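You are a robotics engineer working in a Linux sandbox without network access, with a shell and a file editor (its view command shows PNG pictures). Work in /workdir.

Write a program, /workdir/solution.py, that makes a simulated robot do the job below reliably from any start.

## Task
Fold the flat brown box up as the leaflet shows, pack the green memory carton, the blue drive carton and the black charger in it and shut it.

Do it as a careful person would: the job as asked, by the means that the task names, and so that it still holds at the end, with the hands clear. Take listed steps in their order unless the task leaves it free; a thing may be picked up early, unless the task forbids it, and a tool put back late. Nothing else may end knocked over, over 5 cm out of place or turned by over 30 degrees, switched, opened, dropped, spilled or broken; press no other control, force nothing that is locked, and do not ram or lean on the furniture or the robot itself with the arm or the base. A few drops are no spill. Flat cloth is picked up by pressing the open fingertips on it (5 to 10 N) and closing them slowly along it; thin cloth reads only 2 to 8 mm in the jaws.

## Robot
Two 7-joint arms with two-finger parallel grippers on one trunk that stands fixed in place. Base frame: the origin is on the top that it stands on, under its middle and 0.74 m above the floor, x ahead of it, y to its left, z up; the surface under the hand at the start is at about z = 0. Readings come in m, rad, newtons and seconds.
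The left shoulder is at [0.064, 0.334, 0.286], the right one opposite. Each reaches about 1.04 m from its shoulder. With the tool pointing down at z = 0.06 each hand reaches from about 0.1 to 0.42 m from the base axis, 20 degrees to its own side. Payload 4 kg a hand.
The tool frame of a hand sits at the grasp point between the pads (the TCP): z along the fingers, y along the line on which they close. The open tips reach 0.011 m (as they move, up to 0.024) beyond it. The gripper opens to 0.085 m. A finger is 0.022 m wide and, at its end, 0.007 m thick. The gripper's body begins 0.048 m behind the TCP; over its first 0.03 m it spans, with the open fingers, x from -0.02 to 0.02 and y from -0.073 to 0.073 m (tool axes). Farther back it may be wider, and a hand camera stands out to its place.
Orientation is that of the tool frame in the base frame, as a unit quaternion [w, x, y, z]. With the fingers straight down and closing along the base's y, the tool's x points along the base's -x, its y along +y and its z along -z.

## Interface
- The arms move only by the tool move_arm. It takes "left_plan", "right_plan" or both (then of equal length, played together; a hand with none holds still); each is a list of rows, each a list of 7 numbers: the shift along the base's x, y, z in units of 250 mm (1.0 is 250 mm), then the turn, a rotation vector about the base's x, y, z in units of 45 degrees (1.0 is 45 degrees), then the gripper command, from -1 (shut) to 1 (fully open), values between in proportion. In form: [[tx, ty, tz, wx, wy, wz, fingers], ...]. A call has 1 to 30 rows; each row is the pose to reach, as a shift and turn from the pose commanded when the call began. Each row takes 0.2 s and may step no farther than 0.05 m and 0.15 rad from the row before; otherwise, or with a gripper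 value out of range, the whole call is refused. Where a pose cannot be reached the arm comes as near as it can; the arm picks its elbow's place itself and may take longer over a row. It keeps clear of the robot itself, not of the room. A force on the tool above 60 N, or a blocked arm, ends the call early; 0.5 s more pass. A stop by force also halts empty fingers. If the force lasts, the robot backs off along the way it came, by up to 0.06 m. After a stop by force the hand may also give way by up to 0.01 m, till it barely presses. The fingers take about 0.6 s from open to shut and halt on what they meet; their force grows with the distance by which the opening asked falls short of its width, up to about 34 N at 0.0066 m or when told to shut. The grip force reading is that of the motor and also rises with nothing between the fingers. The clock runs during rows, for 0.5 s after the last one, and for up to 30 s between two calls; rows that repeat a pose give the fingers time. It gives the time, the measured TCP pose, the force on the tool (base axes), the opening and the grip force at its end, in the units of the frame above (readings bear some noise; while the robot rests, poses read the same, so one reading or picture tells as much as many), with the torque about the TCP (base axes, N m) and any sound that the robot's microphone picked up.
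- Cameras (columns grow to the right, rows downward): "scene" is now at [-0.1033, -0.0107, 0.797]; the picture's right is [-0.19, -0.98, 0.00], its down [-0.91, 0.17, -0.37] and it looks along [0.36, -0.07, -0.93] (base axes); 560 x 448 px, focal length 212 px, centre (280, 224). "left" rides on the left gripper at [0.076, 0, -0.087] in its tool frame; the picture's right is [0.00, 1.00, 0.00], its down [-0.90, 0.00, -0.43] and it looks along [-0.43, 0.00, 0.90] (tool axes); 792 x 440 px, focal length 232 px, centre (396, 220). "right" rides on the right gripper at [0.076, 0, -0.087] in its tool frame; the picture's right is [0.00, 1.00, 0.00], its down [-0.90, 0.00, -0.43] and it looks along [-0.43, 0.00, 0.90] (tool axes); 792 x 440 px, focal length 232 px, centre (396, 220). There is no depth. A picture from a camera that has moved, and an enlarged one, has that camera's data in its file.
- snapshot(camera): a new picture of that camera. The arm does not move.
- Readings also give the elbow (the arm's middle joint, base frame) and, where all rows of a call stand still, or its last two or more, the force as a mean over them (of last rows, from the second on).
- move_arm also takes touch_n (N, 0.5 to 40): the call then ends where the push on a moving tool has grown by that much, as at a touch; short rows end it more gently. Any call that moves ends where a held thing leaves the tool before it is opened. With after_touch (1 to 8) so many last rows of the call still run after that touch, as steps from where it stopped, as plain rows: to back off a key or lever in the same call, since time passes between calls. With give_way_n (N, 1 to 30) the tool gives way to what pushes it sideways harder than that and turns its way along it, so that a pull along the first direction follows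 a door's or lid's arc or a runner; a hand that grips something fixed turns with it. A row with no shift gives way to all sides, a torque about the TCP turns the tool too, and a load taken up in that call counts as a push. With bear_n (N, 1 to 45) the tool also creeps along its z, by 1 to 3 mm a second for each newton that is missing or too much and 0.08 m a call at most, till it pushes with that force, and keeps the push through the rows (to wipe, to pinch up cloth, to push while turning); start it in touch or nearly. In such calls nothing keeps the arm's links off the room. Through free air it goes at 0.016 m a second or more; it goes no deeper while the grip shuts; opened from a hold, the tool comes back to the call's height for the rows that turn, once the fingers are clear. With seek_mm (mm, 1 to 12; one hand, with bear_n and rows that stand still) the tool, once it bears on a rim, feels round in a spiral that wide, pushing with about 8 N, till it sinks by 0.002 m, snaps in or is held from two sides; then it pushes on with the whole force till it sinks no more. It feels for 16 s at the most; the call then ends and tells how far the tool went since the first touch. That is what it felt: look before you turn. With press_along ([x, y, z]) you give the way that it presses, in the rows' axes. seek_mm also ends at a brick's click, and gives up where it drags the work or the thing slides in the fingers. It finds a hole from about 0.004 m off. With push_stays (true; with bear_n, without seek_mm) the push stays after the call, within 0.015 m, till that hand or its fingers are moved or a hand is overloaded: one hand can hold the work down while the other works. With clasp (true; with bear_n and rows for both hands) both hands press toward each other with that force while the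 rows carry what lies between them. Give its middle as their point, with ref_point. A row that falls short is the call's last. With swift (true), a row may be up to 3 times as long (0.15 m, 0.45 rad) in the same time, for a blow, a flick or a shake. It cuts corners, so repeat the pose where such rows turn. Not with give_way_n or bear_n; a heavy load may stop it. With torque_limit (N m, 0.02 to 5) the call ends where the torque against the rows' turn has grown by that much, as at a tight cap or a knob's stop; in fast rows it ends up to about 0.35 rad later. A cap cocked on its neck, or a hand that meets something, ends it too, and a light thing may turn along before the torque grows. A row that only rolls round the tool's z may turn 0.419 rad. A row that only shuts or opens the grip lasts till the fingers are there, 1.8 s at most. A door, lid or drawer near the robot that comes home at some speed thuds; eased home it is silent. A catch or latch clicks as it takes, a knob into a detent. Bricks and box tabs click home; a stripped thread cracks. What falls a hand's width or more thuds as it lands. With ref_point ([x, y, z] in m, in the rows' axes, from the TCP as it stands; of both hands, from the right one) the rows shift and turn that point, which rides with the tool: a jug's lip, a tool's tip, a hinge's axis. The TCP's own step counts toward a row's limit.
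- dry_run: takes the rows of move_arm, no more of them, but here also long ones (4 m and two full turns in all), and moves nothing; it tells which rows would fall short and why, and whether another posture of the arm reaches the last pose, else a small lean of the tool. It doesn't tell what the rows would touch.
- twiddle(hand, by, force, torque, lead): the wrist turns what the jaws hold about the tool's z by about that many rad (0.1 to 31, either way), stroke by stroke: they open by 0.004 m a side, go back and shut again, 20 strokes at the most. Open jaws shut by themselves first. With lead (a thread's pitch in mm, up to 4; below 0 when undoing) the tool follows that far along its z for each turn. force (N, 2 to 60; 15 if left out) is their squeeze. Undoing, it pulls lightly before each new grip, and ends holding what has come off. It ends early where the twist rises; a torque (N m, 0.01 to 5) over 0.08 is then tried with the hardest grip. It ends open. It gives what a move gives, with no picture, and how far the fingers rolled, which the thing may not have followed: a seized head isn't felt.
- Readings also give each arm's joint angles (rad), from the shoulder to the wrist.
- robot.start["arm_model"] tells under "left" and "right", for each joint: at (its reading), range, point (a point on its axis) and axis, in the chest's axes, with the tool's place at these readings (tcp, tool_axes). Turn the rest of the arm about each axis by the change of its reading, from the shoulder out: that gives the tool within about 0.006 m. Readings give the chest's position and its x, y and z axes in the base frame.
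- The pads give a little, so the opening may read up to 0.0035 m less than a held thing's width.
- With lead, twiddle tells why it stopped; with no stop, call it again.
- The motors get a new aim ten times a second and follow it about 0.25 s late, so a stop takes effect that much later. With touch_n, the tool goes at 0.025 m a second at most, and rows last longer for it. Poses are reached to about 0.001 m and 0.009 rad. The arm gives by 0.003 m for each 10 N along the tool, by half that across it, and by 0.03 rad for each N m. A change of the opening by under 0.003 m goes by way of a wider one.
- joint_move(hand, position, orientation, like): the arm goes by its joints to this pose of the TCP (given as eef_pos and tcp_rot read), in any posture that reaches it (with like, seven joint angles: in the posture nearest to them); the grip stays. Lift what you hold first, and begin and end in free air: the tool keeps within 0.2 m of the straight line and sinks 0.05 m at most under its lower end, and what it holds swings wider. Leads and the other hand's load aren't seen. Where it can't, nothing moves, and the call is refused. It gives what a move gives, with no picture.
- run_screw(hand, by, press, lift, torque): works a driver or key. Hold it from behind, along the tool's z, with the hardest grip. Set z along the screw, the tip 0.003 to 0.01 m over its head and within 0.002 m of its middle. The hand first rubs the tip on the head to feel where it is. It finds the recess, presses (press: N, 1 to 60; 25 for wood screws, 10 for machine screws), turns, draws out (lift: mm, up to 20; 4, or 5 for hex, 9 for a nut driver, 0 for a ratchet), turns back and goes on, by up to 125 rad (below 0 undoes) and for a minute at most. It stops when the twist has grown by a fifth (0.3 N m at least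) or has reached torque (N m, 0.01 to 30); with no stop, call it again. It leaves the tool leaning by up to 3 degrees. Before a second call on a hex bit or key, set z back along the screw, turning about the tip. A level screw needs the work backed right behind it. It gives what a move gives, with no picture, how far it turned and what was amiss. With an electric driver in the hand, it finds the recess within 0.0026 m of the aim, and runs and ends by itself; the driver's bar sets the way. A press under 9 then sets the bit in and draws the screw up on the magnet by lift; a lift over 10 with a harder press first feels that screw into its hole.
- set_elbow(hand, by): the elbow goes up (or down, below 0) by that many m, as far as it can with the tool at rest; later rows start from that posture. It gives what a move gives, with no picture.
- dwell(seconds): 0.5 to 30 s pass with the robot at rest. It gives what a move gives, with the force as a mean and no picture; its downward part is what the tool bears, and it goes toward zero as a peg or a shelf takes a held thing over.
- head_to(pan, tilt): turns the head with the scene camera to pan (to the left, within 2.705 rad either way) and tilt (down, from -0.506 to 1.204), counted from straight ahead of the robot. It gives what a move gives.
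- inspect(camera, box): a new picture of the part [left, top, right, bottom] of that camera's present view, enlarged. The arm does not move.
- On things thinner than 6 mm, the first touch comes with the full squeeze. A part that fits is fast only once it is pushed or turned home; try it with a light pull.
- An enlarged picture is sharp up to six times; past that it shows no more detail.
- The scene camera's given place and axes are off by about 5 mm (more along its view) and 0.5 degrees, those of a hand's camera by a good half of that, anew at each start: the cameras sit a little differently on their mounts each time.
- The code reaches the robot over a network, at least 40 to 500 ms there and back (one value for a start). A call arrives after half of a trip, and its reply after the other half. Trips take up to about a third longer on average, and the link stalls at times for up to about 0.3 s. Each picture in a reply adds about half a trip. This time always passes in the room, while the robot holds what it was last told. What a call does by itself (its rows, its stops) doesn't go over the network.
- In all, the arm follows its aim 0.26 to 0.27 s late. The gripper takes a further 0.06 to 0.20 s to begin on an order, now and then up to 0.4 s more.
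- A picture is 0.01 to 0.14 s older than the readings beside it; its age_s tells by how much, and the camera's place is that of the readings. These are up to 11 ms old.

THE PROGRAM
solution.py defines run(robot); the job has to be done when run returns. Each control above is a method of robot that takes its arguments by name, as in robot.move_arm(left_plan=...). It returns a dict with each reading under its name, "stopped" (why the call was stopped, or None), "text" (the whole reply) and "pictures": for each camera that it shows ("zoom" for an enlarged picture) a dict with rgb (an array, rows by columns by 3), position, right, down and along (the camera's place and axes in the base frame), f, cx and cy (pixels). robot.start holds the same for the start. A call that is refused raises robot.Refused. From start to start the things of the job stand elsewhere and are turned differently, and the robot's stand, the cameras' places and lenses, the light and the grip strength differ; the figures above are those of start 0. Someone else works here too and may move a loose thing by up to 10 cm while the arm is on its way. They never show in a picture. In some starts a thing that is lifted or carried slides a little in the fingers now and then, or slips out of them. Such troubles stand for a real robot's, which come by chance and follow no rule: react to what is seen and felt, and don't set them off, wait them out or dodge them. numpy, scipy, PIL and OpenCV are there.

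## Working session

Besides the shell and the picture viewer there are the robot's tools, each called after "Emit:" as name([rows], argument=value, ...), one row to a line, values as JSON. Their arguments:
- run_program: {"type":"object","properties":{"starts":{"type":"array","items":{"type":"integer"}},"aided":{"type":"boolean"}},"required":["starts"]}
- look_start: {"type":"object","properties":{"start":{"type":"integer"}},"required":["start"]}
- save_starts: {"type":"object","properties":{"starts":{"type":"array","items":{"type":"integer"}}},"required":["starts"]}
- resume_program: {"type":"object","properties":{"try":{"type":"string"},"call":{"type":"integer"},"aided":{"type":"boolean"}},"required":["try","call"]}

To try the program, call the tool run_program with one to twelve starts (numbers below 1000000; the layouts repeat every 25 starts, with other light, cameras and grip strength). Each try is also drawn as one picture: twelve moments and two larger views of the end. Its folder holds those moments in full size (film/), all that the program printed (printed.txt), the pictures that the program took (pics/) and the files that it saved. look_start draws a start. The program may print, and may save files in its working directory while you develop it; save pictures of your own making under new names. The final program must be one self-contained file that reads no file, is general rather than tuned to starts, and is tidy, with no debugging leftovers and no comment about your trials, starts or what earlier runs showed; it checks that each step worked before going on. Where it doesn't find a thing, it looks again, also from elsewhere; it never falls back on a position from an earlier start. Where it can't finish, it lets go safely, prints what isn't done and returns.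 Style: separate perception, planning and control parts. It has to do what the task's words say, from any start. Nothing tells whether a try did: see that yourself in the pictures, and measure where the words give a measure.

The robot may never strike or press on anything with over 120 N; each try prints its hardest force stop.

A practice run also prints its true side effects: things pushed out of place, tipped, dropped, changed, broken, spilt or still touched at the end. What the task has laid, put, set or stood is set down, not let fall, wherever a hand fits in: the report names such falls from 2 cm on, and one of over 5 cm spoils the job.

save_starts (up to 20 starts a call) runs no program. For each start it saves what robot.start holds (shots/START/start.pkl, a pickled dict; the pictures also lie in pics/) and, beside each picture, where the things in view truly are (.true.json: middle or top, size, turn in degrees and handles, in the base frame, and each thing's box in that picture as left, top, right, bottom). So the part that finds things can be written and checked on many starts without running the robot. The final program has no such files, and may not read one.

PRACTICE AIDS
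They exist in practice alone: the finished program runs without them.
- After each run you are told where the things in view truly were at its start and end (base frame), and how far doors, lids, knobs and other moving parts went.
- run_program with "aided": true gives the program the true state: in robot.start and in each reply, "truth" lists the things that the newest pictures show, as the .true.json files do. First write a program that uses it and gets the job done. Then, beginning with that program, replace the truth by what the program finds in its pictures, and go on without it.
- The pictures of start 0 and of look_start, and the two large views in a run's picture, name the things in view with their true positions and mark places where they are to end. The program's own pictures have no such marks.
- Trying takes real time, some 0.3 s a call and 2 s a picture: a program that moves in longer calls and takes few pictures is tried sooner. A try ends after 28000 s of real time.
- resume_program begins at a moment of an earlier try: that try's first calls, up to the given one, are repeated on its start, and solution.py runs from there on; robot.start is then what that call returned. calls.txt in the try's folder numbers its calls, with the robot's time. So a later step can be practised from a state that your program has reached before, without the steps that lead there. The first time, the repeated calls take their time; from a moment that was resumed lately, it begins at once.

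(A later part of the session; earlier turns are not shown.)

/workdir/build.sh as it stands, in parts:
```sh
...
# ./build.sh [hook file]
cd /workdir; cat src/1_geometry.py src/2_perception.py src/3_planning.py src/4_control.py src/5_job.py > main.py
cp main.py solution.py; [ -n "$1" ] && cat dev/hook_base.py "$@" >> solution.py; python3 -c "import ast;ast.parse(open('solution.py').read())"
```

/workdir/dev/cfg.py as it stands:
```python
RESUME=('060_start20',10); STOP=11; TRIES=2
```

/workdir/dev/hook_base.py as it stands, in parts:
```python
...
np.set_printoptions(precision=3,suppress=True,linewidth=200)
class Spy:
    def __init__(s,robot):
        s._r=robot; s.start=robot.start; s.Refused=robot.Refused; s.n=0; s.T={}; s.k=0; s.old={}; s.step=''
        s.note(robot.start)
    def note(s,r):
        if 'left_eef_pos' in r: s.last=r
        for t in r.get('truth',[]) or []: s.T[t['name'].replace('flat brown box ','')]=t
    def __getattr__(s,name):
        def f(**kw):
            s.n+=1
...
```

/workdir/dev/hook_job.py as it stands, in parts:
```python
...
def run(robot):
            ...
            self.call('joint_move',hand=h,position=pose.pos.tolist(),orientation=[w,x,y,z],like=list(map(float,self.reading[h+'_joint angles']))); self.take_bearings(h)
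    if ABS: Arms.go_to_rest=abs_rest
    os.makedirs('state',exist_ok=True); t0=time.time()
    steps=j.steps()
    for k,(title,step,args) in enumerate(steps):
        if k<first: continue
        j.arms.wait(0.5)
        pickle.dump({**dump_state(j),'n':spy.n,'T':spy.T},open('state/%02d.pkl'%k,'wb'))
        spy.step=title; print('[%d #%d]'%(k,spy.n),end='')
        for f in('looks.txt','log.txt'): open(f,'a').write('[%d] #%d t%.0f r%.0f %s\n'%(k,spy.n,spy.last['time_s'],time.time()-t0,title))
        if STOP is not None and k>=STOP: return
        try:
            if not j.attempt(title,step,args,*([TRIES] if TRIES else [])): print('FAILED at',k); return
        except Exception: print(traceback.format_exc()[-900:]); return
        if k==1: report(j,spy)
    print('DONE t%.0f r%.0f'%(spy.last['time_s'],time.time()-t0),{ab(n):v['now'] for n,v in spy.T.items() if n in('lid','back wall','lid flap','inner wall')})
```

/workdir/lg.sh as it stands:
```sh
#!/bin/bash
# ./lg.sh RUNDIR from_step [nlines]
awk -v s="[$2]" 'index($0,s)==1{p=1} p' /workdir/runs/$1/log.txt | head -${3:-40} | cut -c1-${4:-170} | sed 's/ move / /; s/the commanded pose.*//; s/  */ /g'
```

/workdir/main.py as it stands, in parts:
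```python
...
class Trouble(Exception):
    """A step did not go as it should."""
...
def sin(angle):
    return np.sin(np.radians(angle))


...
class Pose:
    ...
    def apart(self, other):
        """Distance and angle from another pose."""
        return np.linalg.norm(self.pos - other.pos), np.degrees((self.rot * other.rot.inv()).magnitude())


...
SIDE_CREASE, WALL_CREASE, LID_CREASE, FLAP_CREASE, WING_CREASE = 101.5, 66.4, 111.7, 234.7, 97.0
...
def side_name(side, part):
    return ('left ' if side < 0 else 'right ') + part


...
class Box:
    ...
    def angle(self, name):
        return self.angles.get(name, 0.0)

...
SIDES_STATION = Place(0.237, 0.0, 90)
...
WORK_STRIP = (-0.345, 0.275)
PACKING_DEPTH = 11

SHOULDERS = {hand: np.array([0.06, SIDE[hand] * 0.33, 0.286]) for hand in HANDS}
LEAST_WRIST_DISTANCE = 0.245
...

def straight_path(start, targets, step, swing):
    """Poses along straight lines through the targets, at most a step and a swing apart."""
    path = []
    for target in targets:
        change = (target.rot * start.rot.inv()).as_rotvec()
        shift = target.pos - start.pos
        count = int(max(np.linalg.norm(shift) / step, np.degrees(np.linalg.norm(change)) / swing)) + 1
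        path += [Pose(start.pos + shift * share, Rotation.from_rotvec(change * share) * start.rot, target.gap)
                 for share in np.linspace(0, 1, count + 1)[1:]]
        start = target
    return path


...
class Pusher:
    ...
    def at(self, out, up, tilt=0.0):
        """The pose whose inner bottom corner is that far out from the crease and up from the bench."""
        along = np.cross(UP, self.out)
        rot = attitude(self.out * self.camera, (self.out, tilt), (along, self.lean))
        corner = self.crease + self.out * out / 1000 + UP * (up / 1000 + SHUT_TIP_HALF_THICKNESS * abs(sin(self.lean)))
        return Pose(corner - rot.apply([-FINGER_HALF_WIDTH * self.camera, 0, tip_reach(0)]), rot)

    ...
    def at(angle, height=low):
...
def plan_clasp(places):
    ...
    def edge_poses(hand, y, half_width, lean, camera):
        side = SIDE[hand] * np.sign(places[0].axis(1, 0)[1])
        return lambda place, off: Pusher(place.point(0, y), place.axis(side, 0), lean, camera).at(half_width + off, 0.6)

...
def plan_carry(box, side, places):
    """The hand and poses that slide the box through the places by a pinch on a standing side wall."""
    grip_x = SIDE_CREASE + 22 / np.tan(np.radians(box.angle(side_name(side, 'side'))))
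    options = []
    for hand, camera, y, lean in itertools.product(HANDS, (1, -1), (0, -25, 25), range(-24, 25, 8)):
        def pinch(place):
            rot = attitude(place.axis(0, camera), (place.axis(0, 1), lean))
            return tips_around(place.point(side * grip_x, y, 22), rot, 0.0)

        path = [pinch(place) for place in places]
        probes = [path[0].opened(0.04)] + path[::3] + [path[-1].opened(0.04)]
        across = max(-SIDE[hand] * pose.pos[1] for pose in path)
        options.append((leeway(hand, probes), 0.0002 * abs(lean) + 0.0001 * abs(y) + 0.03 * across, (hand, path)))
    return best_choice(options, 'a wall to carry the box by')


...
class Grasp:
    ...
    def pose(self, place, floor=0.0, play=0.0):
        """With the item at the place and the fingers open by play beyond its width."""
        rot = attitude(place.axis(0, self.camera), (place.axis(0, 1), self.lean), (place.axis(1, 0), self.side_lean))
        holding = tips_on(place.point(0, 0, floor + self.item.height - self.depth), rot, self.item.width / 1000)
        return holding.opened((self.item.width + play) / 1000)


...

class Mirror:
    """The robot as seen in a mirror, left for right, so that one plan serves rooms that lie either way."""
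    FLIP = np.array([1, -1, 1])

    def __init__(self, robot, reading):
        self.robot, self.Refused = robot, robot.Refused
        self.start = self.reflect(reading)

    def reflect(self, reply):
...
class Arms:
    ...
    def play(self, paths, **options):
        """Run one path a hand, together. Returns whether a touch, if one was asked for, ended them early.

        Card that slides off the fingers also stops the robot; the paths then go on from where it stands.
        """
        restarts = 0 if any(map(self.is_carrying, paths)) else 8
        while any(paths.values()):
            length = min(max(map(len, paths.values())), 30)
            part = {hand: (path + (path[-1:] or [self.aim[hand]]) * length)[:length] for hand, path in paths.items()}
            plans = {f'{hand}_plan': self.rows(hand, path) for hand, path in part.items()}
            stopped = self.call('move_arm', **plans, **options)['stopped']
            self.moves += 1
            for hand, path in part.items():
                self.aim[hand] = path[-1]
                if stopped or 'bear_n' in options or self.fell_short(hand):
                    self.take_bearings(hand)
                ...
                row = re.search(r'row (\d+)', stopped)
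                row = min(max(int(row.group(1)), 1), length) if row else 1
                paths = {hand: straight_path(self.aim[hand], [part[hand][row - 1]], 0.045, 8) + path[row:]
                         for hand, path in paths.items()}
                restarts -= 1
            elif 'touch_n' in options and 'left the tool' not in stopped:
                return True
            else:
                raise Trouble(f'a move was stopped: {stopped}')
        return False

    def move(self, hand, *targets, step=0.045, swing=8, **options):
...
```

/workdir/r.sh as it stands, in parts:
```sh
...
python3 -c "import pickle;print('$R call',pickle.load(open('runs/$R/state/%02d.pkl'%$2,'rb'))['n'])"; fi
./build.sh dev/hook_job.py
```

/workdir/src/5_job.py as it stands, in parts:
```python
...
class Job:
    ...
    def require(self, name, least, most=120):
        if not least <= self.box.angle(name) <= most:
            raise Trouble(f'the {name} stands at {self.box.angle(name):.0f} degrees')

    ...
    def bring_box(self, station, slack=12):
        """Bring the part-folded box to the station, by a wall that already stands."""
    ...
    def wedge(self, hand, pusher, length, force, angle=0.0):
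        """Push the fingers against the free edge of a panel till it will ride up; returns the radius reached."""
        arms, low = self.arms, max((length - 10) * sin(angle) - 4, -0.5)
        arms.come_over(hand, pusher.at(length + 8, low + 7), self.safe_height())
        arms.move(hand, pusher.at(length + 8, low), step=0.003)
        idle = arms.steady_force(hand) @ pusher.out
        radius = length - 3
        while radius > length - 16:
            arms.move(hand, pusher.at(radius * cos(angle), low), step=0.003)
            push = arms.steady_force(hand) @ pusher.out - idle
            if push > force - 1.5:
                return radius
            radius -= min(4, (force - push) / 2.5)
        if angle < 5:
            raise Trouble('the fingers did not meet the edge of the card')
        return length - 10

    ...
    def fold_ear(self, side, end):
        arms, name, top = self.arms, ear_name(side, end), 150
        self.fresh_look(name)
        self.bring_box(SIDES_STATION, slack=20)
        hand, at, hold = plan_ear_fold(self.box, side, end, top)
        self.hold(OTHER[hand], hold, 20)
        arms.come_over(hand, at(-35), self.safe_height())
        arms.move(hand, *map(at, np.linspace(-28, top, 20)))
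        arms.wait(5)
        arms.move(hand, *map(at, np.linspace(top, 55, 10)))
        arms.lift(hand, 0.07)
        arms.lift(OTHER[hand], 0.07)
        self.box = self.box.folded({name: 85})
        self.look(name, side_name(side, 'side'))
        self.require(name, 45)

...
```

Emit:
resume_program(try="060_start20", call=218, aided=true)

```text
start 20: the program did not end by itself; ended at 36936 s after 33652 calls; force stops 0; side effects: none; picture: runs/061_start20/film.png
truly, at the start (base frame, m): flat brown box middle [0.142, 0.035, 0.002], turned -89.0 degrees; green memory carton middle [0.276, 0.434, 0.009], turned 126.0 degrees; flat brown box inside top [0.144, 0.035, 0.003], turned -89.0 degrees; blue drive carton middle [0.285, 0.317, 0.009], turned 18.0 degrees; black charger middle [0.027, -0.154, 0.012], turned -66.0 degrees; leaflet middle [0.533, 0.099, 0.133], turned -92.0 degrees; small screwdriver middle [0.231, 0.639, 0.076], turned -90.0 degrees; duct tape middle [0.53, 0.51, 0.024], turned -90.0 degrees; flat brown box lid flap middle [0.395, 0.039, 0.002], turned to 0.0 degrees (shut 90.0, open 0.0); flat brown box lid middle [0.316, 0.038, 0.002], turned to -0.0 degrees (shut 90.0, open 0.0); flat brown box left lid wing middle [0.317, 0.151, 0.002], turned to 0.0 degrees (shut 90.0, open 0.0); flat brown box back wall middle [0.232, 0.036, 0.002], turned to -0.0 degrees (shut 90.0, open 0.0); flat brown box right lid wing middle [0.32, -0.076, 0.002], turned to 0.0 degrees (shut 90.0, open 0.0); flat brown box left back ear middle [0.229, 0.16, 0.002], turned to 0.0 degrees (shut 90.0, open 0.0); flat brown box right back ear middle [0.233, -0.088, 0.002], turned to 0.0 degrees (shut 90.0, open 0.0); screwdriver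 stand middle [0.23, 0.64, 0.023], turned -90.0 degrees
truly, at the end (base frame, m): flat brown box middle [0.138, 0.016, 0.002], turned -96.0 degrees; green memory carton middle [0.276, 0.434, 0.009], turned 126.0 degrees; flat brown box inside top [0.14, 0.016, 0.003], turned -96.0 degrees; blue drive carton middle [0.361, 0.375, 0.009], turned 90.0 degrees; black charger middle [0.301, -0.307, 0.012], turned -90.0 degrees; hole punch lever middle [0.52, -0.392, 0.058], turned to -0.0 degrees (shut 0.0, open 16.0); flat brown box right lid wing middle [0.301, -0.116, 0.002], turned to 0.7 degrees (shut 90.0, open 0.0); rubber stamp middle [0.56, -0.25, 0.039], turned -110.0 degrees; hole punch middle [0.53, -0.39, 0.019], turned -82.0 degrees; flat brown box right back ear middle [0.213, -0.117, 0.002], turned to 0.1 degrees (shut 90.0, open 0.0); flat brown box lid flap middle [0.39, -0.012, 0.002], turned to 0.0 degrees (shut 90.0, open 0.0); flat brown box lid middle [0.31, -0.003, 0.002], turned to 0.1 degrees (shut 90.0, open 0.0); flat brown box right side middle [0.125, -0.108, 0.002], turned to 0.2 degrees (shut 90.0, open 0.0); flat brown box back wall middle [0.227, 0.006, 0.002], turned to -0.1 degrees (shut 90.0, open 0.0); flat brown box right front ear middle [0.033, -0.097, 0.002], turned to -0.0 degrees (shut 90.0, open 0.0); leaflet middle [0.533, 0.099, 0.133], turned -92.0 degrees
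truly, parts that move: flat brown box lid flap turns from 90 (shut) to 0 (open) degrees: 0 at the start, 0 to 0 on the way, 0 at the end; flat brown box lid turns from 90 (shut) to 0 (open) degrees: -0 at the start, -0.1 to 0.3 on the way, 0.1 at the end; flat brown box left lid wing turns from 90 (shut) to 0 (open) degrees: 0 at the start, 0 to 0.4 on the way, 0.4 at the end; flat brown box back wall turns from 90 (shut) to 0 (open) degrees: -0 at the start, -0.2 to 0.2 on the way, -0.1 at the end; flat brown box right lid wing turns from 90 (shut) to 0 (open) degrees: 0 at the start, -0.1 to 0.8 on the way, 0.7 at the end; flat brown box left back ear turns from 90 (shut) to 0 (open) degrees: 0 at the start, 0 to 0.2 on the way, 0.1 at the end; flat brown box right back ear turns from 90 (shut) to 0 (open) degrees: 0 at the start, 0 to 0.2 on the way, 0.1 at the end; hole punch lever turns from 0 (shut) to 16 (open) degrees: -0 at the start, -0 to -0 on the way, -0 at the end
[10 #219]
```

```bash
cd /workdir; head -30 runs/061_start20/log.txt | cut -c1-200; echo ...; sed -n '200,206p' runs/061_start20/log.txt | cut -c1-200; tail -4 runs/061_start20/log.txt | cut -c1-200; du -sh runs/061_start20; df -h /workdir | tail -1
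```

```text
219 dwel  l[362,268,211] F[0,-1,0] g0.0 r[358,-270,209] F[0,0,0] g0.5   | [0.138, 0.016] -96.0 rs=79 rfe=86 fw=51 lfe=86 wt=19
[10] #219 t424 r1 roll the inner wall over and latch it
  #222 look (139,-16,-83.7) err 0.5,-0.2,0.3 fw -2/51 wt 1/19 iw -4/-1 ls -0/79 lfe 0/86 rfe 1/86
223 move slide_by_pinch:1516 l[421,929,206] F[0,0,0] g40.1   | [0.138, 0.016] -96.0 rs=0 <51.3 19.2 -1.0 tab -113.3,86.8> ff0
224 move slide_by_pinch:1516 l[420,932,206] F[0,0,-1] g40.1   | [0.138, 0.016] -96.0  <51.3 19.2 -1.0 tab -113.3,86.8> ff0
225 move slide_by_pinch:1516 l[420,933,205] F[0,0,0] g40.1   | [0.138, 0.016] -96.0  <51.3 19.2 -1.0 tab -113.3,86.8> ff0
226 move slide_by_pinch:1516 l[420,935,205] F[0,0,0] g40.1   | [0.138, 0.016] -96.0  <51.3 19.2 -1.0 tab -113.3,86.8> ff0
227 move slide_by_pinch:1516 l[420,937,205] F[0,0,0] g40.1   | [0.138, 0.016] -96.0  <51.3 19.2 -1.0 tab -113.3,86.8> ff0
228 move slide_by_pinch:1516 l[419,939,204] F[0,-1,0] g40.1   | [0.138, 0.016] -96.0  <51.3 19.2 -1.0 tab -113.3,86.8> ff0
229 move slide_by_pinch:1516 l[419,941,204] F[0,0,-1] g40.1   | [0.138, 0.016] -96.0  <51.3 19.2 -1.0 tab -113.3,86.8> ff0
230 move slide_by_pinch:1516 l[418,943,204] F[0,-1,0] g40.1   | [0.138, 0.016] -96.0  <51.3 19.2 -1.0 tab -113.3,86.8> ff0
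231 move slide_by_pinch:1516 l[419,946,203] F[0,-1,0] g40.1   | [0.138, 0.016] -96.0  <51.3 19.2 -1.0 tab -113.3,86.8> ff0
232 move slide_by_pinch:1516 l[418,947,202] F[1,0,0] g40.1   | [0.138, 0.016] -96.0  <51.3 19.2 -1.0 tab -113.3,86.8> ff0
233 move slide_by_pinch:1516 l[418,949,202] F[0,0,0] g40.1   | [0.138, 0.016] -96.0  <51.3 19.2 -1.0 tab -113.3,86.8> ff0
234 move slide_by_pinch:1516 l[418,950,202] F[0,-1,0] g40.1   | [0.138, 0.016] -96.0  <51.3 19.2 -1.0 tab -113.3,86.8> ff0
235 move slide_by_pinch:1516 l[417,952,202] F[0,0,0] g40.1   | [0.138, 0.016] -96.0  <51.3 19.2 -1.0 tab -113.3,86.8> ff0
236 move slide_by_pinch:1516 l[417,955,201] F[0,0,0] g40.1   | [0.138, 0.016] -96.0  <51.3 19.2 -1.0 tab -113.3,86.8> ff0
237 move slide_by_pinch:1516 l[417,956,201] F[-1,1,1] g40.1   | [0.138, 0.016] -96.0  <51.3 19.2 -1.0 tab -113.3,86.8> ff0
238 move slide_by_pinch:1516 l[417,958,200] F[1,0,0] g40.1   | [0.138, 0.016] -96.0  <51.3 19.2 -1.0 tab -113.3,86.8> ff0
239 move slide_by_pinch:1516 l[417,960,200] F[0,0,0] g40.1   | [0.138, 0.016] -96.0  <51.3 19.2 -1.0 tab -113.3,86.8> ff0
240 move slide_by_pinch:1516 l[416,962,199] F[0,1,0] g40.1   | [0.138, 0.016] -96.0  <51.3 19.2 -1.0 tab -113.3,86.8> ff0
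241 move slide_by_pinch:1516 l[416,964,199] F[1,0,1] g40.1   | [0.138, 0.016] -96.0  <51.3 19.2 -1.0 tab -113.3,86.8> ff0
242 move slide_by_pinch:1516 l[416,966,198] F[0,0,0] g40.1   | [0.138, 0.016] -96.0  <51.3 19.2 -1.0 tab -113.3,86.8> ff0
243 move slide_by_pinch:1516 l[416,967,199] F[0,0,0] g40.1   | [0.138, 0.016] -96.0  <51.3 19.2 -1.0 tab -113.3,86.8> ff0
244 move slide_by_pinch:1516 l[414,970,197] F[0,0,0] g40.1   | [0.138, 0.016] -96.0  <51.3 19.2 -1.0 tab -113.3,86.8> ff0
245 move slide_by_pinch:1516 l[415,971,198] F[0,-1,-1] g40.1   | [0.138, 0.016] -96.0  <51.3 19.2 -1.0 tab -113.3,86.8> ff0
246 move slide_by_pinch:1516 l[415,973,197] F[-1,0,0] g40.1   | [0.138, 0.016] -96.0  <51.3 19.2 -1.0 tab -113.3,86.8> ff0
247 move slide_by_pinch:1516 l[414,975,196] F[-1,-1,1] g40.1   | [0.138, 0.016] -96.0  <51.3 19.2 -1.0 tab -113.3,86.8> ff0
248 move slide_by_pinch:1516 l[414,977,196] F[0,0,0] g40.1   | [0.138, 0.016] -96.0  <51.3 19.2 -1.0 tab -113.3,86.8> ff0
249 move slide_by_pinch:1516 l[414,979,196] F[0,0,0] g40.1   | [0.138, 0.016] -96.0  <51.3 19.2 -1.0 tab -113.3,86.8> ff0
...
419 move slide_by_pinch:1516 l[389,1175,159] F[-1,-1,-1] g40.1   | [0.138, 0.016] -96.0  <51.3 19.2 -1.0 tab -113.3,86.8> ff0
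420 move slide_by_pinch:1516 l[389,1175,159] F[0,1,-1] g40.1   | [0.138, 0.016] -96.0  <51.3 19.2 -1.0 tab -113.3,86.8> ff0
421 move slide_by_pinch:1516 l[389,1176,159] F[0,0,0] g40.1   | [0.138, 0.016] -96.0  <51.3 19.2 -1.0 tab -113.3,86.8> ff0
422 move slide_by_pinch:1516 l[389,1177,159] F[0,1,0] g40.1   | [0.138, 0.016] -96.0  <51.3 19.2 -1.0 tab -113.3,86.8> ff0
423 move slide_by_pinch:1516 l[389,1178,159] F[0,0,0] g40.1   | [0.138, 0.016] -96.0  <51.3 19.2 -1.0 tab -113.3,86.8> ff0
424 move slide_by_pinch:1516 l[389,1179,159] F[0,0,1] g40.1   | [0.138, 0.016] -96.0  <51.3 19.2 -1.0 tab -113.3,86.8> ff0
425 move slide_by_pinch:1516 l[389,1179,158] F[1,-1,0] g40.1   | [0.138, 0.016] -96.0  <51.3 19.2 -1.0 tab -113.3,86.8> ff0
33867 move slide_by_pinch:1516 l[288,1338,202] F[0,1,1] g40.1   | [0.138, 0.016] -96.0  <51.3 19.2 -1.0 tab -113.3,86.8> ff0
33868 move slide_by_pinch:1516 l[288,1338,202] F[0,1,0] g40.1   | [0.138, 0.016] -96.0  <51.3 19.2 -1.0 tab -113.3,86.8> ff0
33869 move slide_by_pinch:1516 l[288,1338,202] F[0,0,0] g40.1   | [0.138, 0.016] -96.0  <51.3 19.2 -1.0 tab -113.3,86.8> ff0
33870 move slide_by_pinch:1516 l[288,1338,202] F[-1,0,0] g40.1   | [0.138, 0.016] -96.0  <51.3 19.2 -1.0 tab -113.3,86.8> ff0
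11M	runs/061_start20
/dev/vda        252G  2.7G   79G   4% /
```

```bash
cd /workdir
rm -rf runs/061_start20/v; ./lg.sh 060_start1 3 100 170 | grep -n "wedge\|fold_panel\|look \|^\[\|hold" | head -60 | cut -d: -f2-; echo; ./lg.sh 060_start3 4 50 170 | grep  "wedge\|fold_panel\|look \|^\[\|hold" | head -32
```

```text
[3] #42 t131 r145 fold up the right side
 #55 look (149,-2,-89.8) err 0.2,-1.1,0.2
56 hold:1559 r[149,-52,38] F[0,0,0] g0.1 | [0.149, 0.001] -90.0 
57 hold:1559 r[148,-52,27] F[0,0,0] g0.1 stopped in row 6 (right hand): the force on the tool changed by as muc | [0.149, 0.001] -90.0 
58 hold:1559 r[148,-52,26] F[-1,-2,17] g0.1 | [0.149, 0.001] -90.0 
61 wedge:1565 l[160,166,30] F[1,-1,0] g0.0 | [0.149, 0.001] -90.0 
62 wedge:1566 l[159,168,25] F[0,0,0] g0.0 | [0.149, 0.001] -90.0 
63 dwel wedge:1567 l[159,168,25] F[0,0,-1] g0.0 r[148,-52,26] F[-1,-5,34] g0.1 | [0.149, 0.001] -90.0 
64 wedge:1570 l[159,158,25] F[1,3,0] g0.0 | [0.149, 0.001] -90.0 
65 dwel wedge:1571 l[159,158,25] F[1,3,0] g0.0 r[148,-52,26] F[-2,-4,34] g0.1 | [0.149, 0.001] -90.0 
66 wedge:1570 l[159,157,25] F[4,13,1] g0.0 | [0.149, 0.001] -90.0 
67 dwel wedge:1571 l[159,157,25] F[4,13,0] g0.0 r[148,-52,26] F[-2,-5,33] g0.1 | [0.149, 0.001] -90.0 
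68 fold_panel:1590 l[159,88,52] F[0,0,0] g0.0 | [0.149, 0.001] -90.0 
69 dwel fold_panel:1591 l[159,88,52] F[0,-1,1] g0.0 r[148,-52,26] F[-1,-5,33] g0.1 | [0.149, 0.001] -90.0 
70 fold_panel:1592 l[159,141,55] F[-1,0,0] g0.0 | [0.149, 0.001] -90.0 
71 fold_panel:1593 l[158,142,115] F[1,0,0] g0.0 | [0.149, 0.001] -90.0 
72 fold_panel:1594 r[147,-52,75] F[0,0,0] g0.1 | [0.149, 0.001] -90.0 
 #76 look (149,-2,-89.8) err 0.2,-1.3,0.2 rs 0/0
 #79 look (149,-2,-89.8) err 0.2,-1.4,0.2 rs 0/0
80 hold:1559 r[149,-53,38] F[-1,1,0] g0.1 | [0.149, 0.001] -90.0 
81 hold:1559 r[149,-52,27] F[0,-1,0] g0.1 stopped in row 6 (right hand): the force on the tool changed by as muc | [0.149, 0.001] -90.0 
82 hold:1559 r[149,-52,26] F[0,-2,16] g0.1 | [0.149, 0.001] -90.0 
85 wedge:1565 l[160,167,31] F[0,0,0] g0.0 | [0.149, 0.001] -90.0 
86 wedge:1566 l[159,168,24] F[0,0,1] g0.0 | [0.149, 0.001] -90.0 
87 dwel wedge:1567 l[159,168,24] F[0,0,0] g0.0 r[149,-53,26] F[-2,-4,34] g0.1 | [0.149, 0.001] -90.0 
88 wedge:1570 l[159,158,24] F[1,2,0] g0.0 | [0.149, 0.001] -90.0 
89 dwel wedge:1571 l[159,158,24] F[1,2,1] g0.0 r[149,-53,26] F[-1,-5,34] g0.1 | [0.149, 0.001] -90.0 
90 wedge:1570 l[159,158,24] F[4,10,0] g0.0 | [0.149, 0.001] -90.0 
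91 dwel wedge:1571 l[159,158,24] F[2,10,2] g0.0 r[149,-53,26] F[0,-4,33] g0.1 | [0.149, 0.001] -90.0 
92 wedge:1570 l[159,158,24] F[3,13,1] g0.0 | [0.149, 0.001] -90.0 
93 dwel wedge:1571 l[159,158,24] F[3,12,1] g0.0 r[149,-53,26] F[-2,-4,34] g0.1 | [0.149, 0.001] -90.0 
94 fold_panel:1590 l[159,88,53] F[0,0,3] g0.0 | [0.148, 0.001] -90.0 ls=133
95 dwel fold_panel:1591 l[159,88,52] F[-1,1,2] g0.0 r[149,-53,26] F[-2,-4,33] g0.1 | [0.149, 0.001] -90.0 
96 fold_panel:1592 l[158,141,54] F[1,1,0] g0.0 | [0.149, 0.001] -90.0 ls=79
97 fold_panel:1593 l[159,141,115] F[0,0,0] g0.0 | [0.149, 0.001] -90.0 
98 fold_panel:1594 r[149,-52,75] F[0,0,0] g0.1 | [0.149, 0.001] -90.0 
 #102 look (149,-2,-89.9) err 0.3,-1.2,0.1 rs 80/79
[4] #103 t257 r261 fold up the left side
 #116 look (235,3,89.8) err 0.9,-1.2,-0.2 rs 82/79
117 hold:1559 r[238,-64,38] F[1,0,0] g0.1 | [0.234, -0.004] 90.0 
118 hold:1559 r[234,-63,27] F[0,0,2] g0.1 stopped in row 6 (right hand): the force on the tool changed by as muc | [0.234, -0.004] 90.0 
119 hold:1559 r[234,-62,26] F[-1,-1,16] g0.1 | [0.234, -0.004] 90.0 
122 wedge:1565 l[237,162,30] F[1,0,0] g0.0 | [0.234, -0.004] 90.0 
123 wedge:1566 l[238,163,25] F[0,-1,0] g0.0 | [0.234, -0.004] 90.0 
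124 dwel wedge:1567 l[238,163,25] F[0,0,1] g0.0 r[234,-62,26] F[-3,-4,34] g0.1 | [0.234, -0.004] 90.0 
125 wedge:1570 l[238,153,27] F[1,3,0] g0.0 | [0.234, -0.004] 90.0 
126 dwel wedge:1571 l[238,153,27] F[0,3,0] g0.0 r[234,-62,26] F[-3,-5,35] g0.1 | [0.234, -0.004] 90.0 
127 wedge:1570 l[238,153,26] F[2,12,2] g0.0 | [0.234, -0.004] 90.0 
128 dwel wedge:1571 l[238,153,26] F[2,10,0] g0.0 r[234,-62,26] F[-3,-4,34] g0.1 | [0.234, -0.004] 90.0 
129 wedge:1570 l[238,153,26] F[3,12,2] g0.0 | [0.234, -0.004] 90.0 
130 dwel wedge:1571 l[238,153,26] F[2,11,1] g0.0 r[234,-63,26] F[-3,-4,34] g0.1 | [0.234, -0.004] 90.0 
131 fold_panel:1590 l[238,82,52] F[0,0,0] g0.0 | [0.234, -0.004] 90.0 
132 dwel fold_panel:1591 l[238,82,53] F[0,0,0] g0.0 r[234,-62,26] F[-2,-4,34] g0.1 | [0.234, -0.004] 90.0 
133 fold_panel:1592 l[238,135,56] F[0,-1,1] g0.0 | [0.234, -0.004] 90.0 
134 fold_panel:1593 l[239,136,117] F[0,1,0] g0.0 | [0.234, -0.004] 90.0 
135 fold_panel:1594 r[234,-62,75] F[-1,1,0] g0.1 | [0.234, -0.004] 90.0 
 #139 look (235,3,89.6) err 0.7,-1.3,-0.4 ls -0/0
 #142 look (235,3,89.6) err 0.8,-1.2,-0.4 ls -0/0
143 hold:1559 r[232,-61,40] F[1,0,0] g0.1 | [0.234, -0.004] 90.0 
144 hold:1559 r[235,-62,27] F[0,0,2] g0.1 stopped in row 7 (right hand): the force on the tool changed by as muc | [0.234, -0.004] 90.0 

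[4] #92 t184 r168 fold up the left side
93 hold:1559 l[239,57,40] F[1,-1,1] g0.3 | [0.237, 0.0] 90.0 
94 hold:1559 l[239,58,27] F[-1,0,0] g0.3 stopped in row 6 (left hand): the force on the tool changed by as much | [0.237, 0.0] 90.0 
95 hold:1559 l[239,58,26] F[-1,2,14] g0.3 | [0.237, 0.0] 90.0 
98 wedge:1565 r[242,-166,29] F[-1,1,1] g0.0 | [0.237, 0.0] 90.0 
99 wedge:1566 r[239,-167,26] F[-1,0,1] g0.0 | [0.237, 0.0] 90.0 
100 dwel wedge:1567 l[239,58,26] F[-4,5,34] g0.3 r[239,-167,26] F[0,0,1] g0.0 | [0.237, -0.001] 90.0 
101 wedge:1570 r[240,-158,26] F[2,-7,0] g0.0 | [0.237, -0.001] 90.0 
102 dwel wedge:1571 l[239,58,26] F[-4,6,35] g0.3 r[240,-158,26] F[2,-7,0] g0.0 | [0.237, -0.001] 90.0 
103 wedge:1570 r[240,-158,26] F[2,-11,0] g0.0 | [0.237, -0.001] 90.0 
104 dwel wedge:1571 l[239,58,26] F[-4,6,34] g0.3 r[240,-157,26] F[1,-12,1] g0.0 | [0.237, 0.0] 90.0 
105 fold_panel:1590 r[239,-85,53] F[1,0,0] g0.0 | [0.238, -0.001] 90.0 ls=4
106 dwel fold_panel:1591 l[239,58,26] F[-2,5,34] g0.3 r[239,-85,54] F[0,0,-1] g0.0 | [0.238, -0.001] 90.0 
107 fold_panel:1592 r[240,-140,58] F[0,-1,0] g0.0 | [0.238, -0.001] 90.0 
108 fold_panel:1593 r[240,-141,118] F[0,0,0] g0.0 | [0.238, -0.001] 90.0 
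109 fold_panel:1594 l[238,57,74] F[-1,0,-1] g0.3 | [0.238, -0.001] 90.0 
 #113 look (239,-1,89.7) err 0.6,-0.2,-0.3 ls 5/4
 #116 look (239,-1,89.7) err 0.6,-0.3,-0.3 ls 5/4
117 hold:1559 l[237,57,41] F[-1,0,0] g0.3 | [0.238, -0.001] 90.0 
118 hold:1559 l[242,58,27] F[-1,0,2] g0.3 stopped in row 7 (left hand): the force on the tool changed by as much | [0.238, -0.001] 90.0 
119 hold:1559 l[241,58,26] F[-2,2,15] g0.3 | [0.238, -0.001] 90.0 
122 wedge:1565 r[240,-167,31] F[-1,-1,1] g0.0 | [0.238, -0.001] 90.0 
123 wedge:1566 r[241,-166,26] F[0,0,1] g0.0 | [0.238, -0.001] 90.0 
124 dwel wedge:1567 l[242,58,26] F[-3,4,34] g0.3 r[241,-166,26] F[1,0,0] g0.0 | [0.238, -0.001] 90.0 
125 wedge:1570 r[240,-158,25] F[1,-10,2] g0.0 | [0.238, -0.001] 90.0 
126 dwel wedge:1571 l[242,58,26] F[-4,5,34] g0.3 r[240,-158,25] F[1,-8,1] g0.0 | [0.238, -0.001] 90.0 
127 wedge:1570 r[240,-158,25] F[1,-9,2] g0.0 | [0.238, -0.001] 90.0 
128 dwel wedge:1571 l[242,58,26] F[-5,5,34] g0.3 r[240,-158,25] F[0,-9,1] g0.0 | [0.238, -0.001] 90.0 
129 wedge:1570 r[240,-158,24] F[1,-11,1] g0.0 | [0.238, -0.001] 90.0 ls=3
130 dwel wedge:1571 l[242,58,26] F[-4,5,34] g0.3 r[240,-158,24] F[1,-11,2] g0.0 | [0.238, -0.001] 90.0 
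131 fold_panel:1590 r[241,-86,53] F[0,-3,5] g0.0 | [0.238, -0.001] 90.0 lfe=-2 ls=136 lbe=-2
132 dwel fold_panel:1591 l[242,58,26] F[-3,4,34] g0.3 r[241,-86,53] F[0,-2,4] g0.0 | [0.238, -0.001] 90.0 lfe=-4 lbe=-4
```

```bash
cd /workdir && tail -2 runs/060_start1/log.txt | cut -c1-80; nproc; python3 - <<'E'
p='dev/hook_base.py'; s=open(p).read()
s=s.replace("""            s.n+=1
""","""            s.n+=1
            if s.n>1800 or s.last['time_s']>2100 or time.time()-s.t0>2700: raise Watchdog()
""").replace("class Spy:\n","class Watchdog(BaseException): pass\nclass Spy:\n").replace("s._r=robot;","s._r=robot; s.t0=time.time();")
open(p,'w').write(s)
p='dev/hook_job.py'; s=open(p).read()
s=s.replace("except Exception: print(","except BaseException: print(")
s=s.replace("print('[%d #%d]'%(k,spy.n),end='')","")
open(p,'w').write(s)

p='src/3_planning.py'; s=open(p).read()
s=s.replace('''def straight_path(start, targets, step, swing):
    """Poses along straight lines through the targets, at most a step and a swing apart."""
    path = []
    for target in targets:
''','''def within_bounds(poses):
    """The poses, provided that they all lie over the bench."""
    if not all(np.all(np.abs(pose.pos - BOUNDS_MIDDLE) < BOUNDS_HALF_SIZE) for pose in poses):
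        raise Trouble('a move would leave the work space')
    return poses


def straight_path(start, targets, step, swing):
    """Poses along straight lines through the targets, at most a step and a swing apart."""
    path = []
    for target in within_bounds(targets):
''')
s=s.replace('''    path = []
    for target in targets:
        next_camera''','''    path = []
    for target in within_bounds(targets):
        next_camera''')
s=s.replace('''PACKING_DEPTH = 11
''','''PACKING_DEPTH = 11
BOUNDS_MIDDLE, BOUNDS_HALF_SIZE = (0.22, 0.0, 0.25), (0.40, 0.80, 0.30)
''')
s=s.replace('''    grip_x = SIDE_CREASE + 22 / np.tan(np.radians(box.angle(side_name(side, 'side'))))
''','''    wall = box.angle(side_name(side, 'side'))
    if wall < 55:
        raise Trouble('no wall stands to carry the box by')
    grip_x = SIDE_CREASE + 22 / np.tan(np.radians(wall))
''')
s=s.replace("at(half_width + off, 0.6)","at(half_width + off, -0.2)")
open(p,'w').write(s)

p='src/4_control.py'; s=open(p).read()
s=s.replace('''        while any(paths.values()):
            length''','''        for _ in range(MOST_CALLS_A_MOVE):
            if not any(paths.values()):
                return False
            length''')
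s=s.replace('''                raise Trouble(f'a move was stopped: {stopped}')
        return False
''','''                raise Trouble(f'a move was stopped: {stopped}')
        raise Trouble('a move did not come to its end')
''')
s=s.replace('''class Mirror:''','''MOST_CALLS_A_MOVE = 16


class Mirror:''')
open(p,'w').write(s)

p='src/5_job.py'; s=open(p).read()
s=s.replace("max((length - 10) * sin(angle) - 4, -0.5)","max((length - 10) * sin(angle) - 4, -2.2)")
s=s.replace("        radius = length - 3\n","        radius = length - 5.5\n")
s=s.replace('''        self.bring_box(SIDES_STATION, slack=20)
        hand, at''','''        self.require(side_name(side, 'side'), 55)
        self.bring_box(SIDES_STATION, slack=20)
        hand, at''')
open(p,'w').write(s)
E
./r.sh - 0 None 3; cat dev/cfg.py; python3 -m pyflakes main.py 2>&1 | head
```

```text
489 move look:1337 l[359,270,210] F[0,0,0] g0.2 r[361,-270,209] F[-1,0,0] g0.0  
  #492 look (255,-128,2.4) err -0.1,-0.5,0.4 bw 89/87 l 88/93
2
RESUME=None; STOP=None; TRIES=3
python3.13: No module named pyflakes
```

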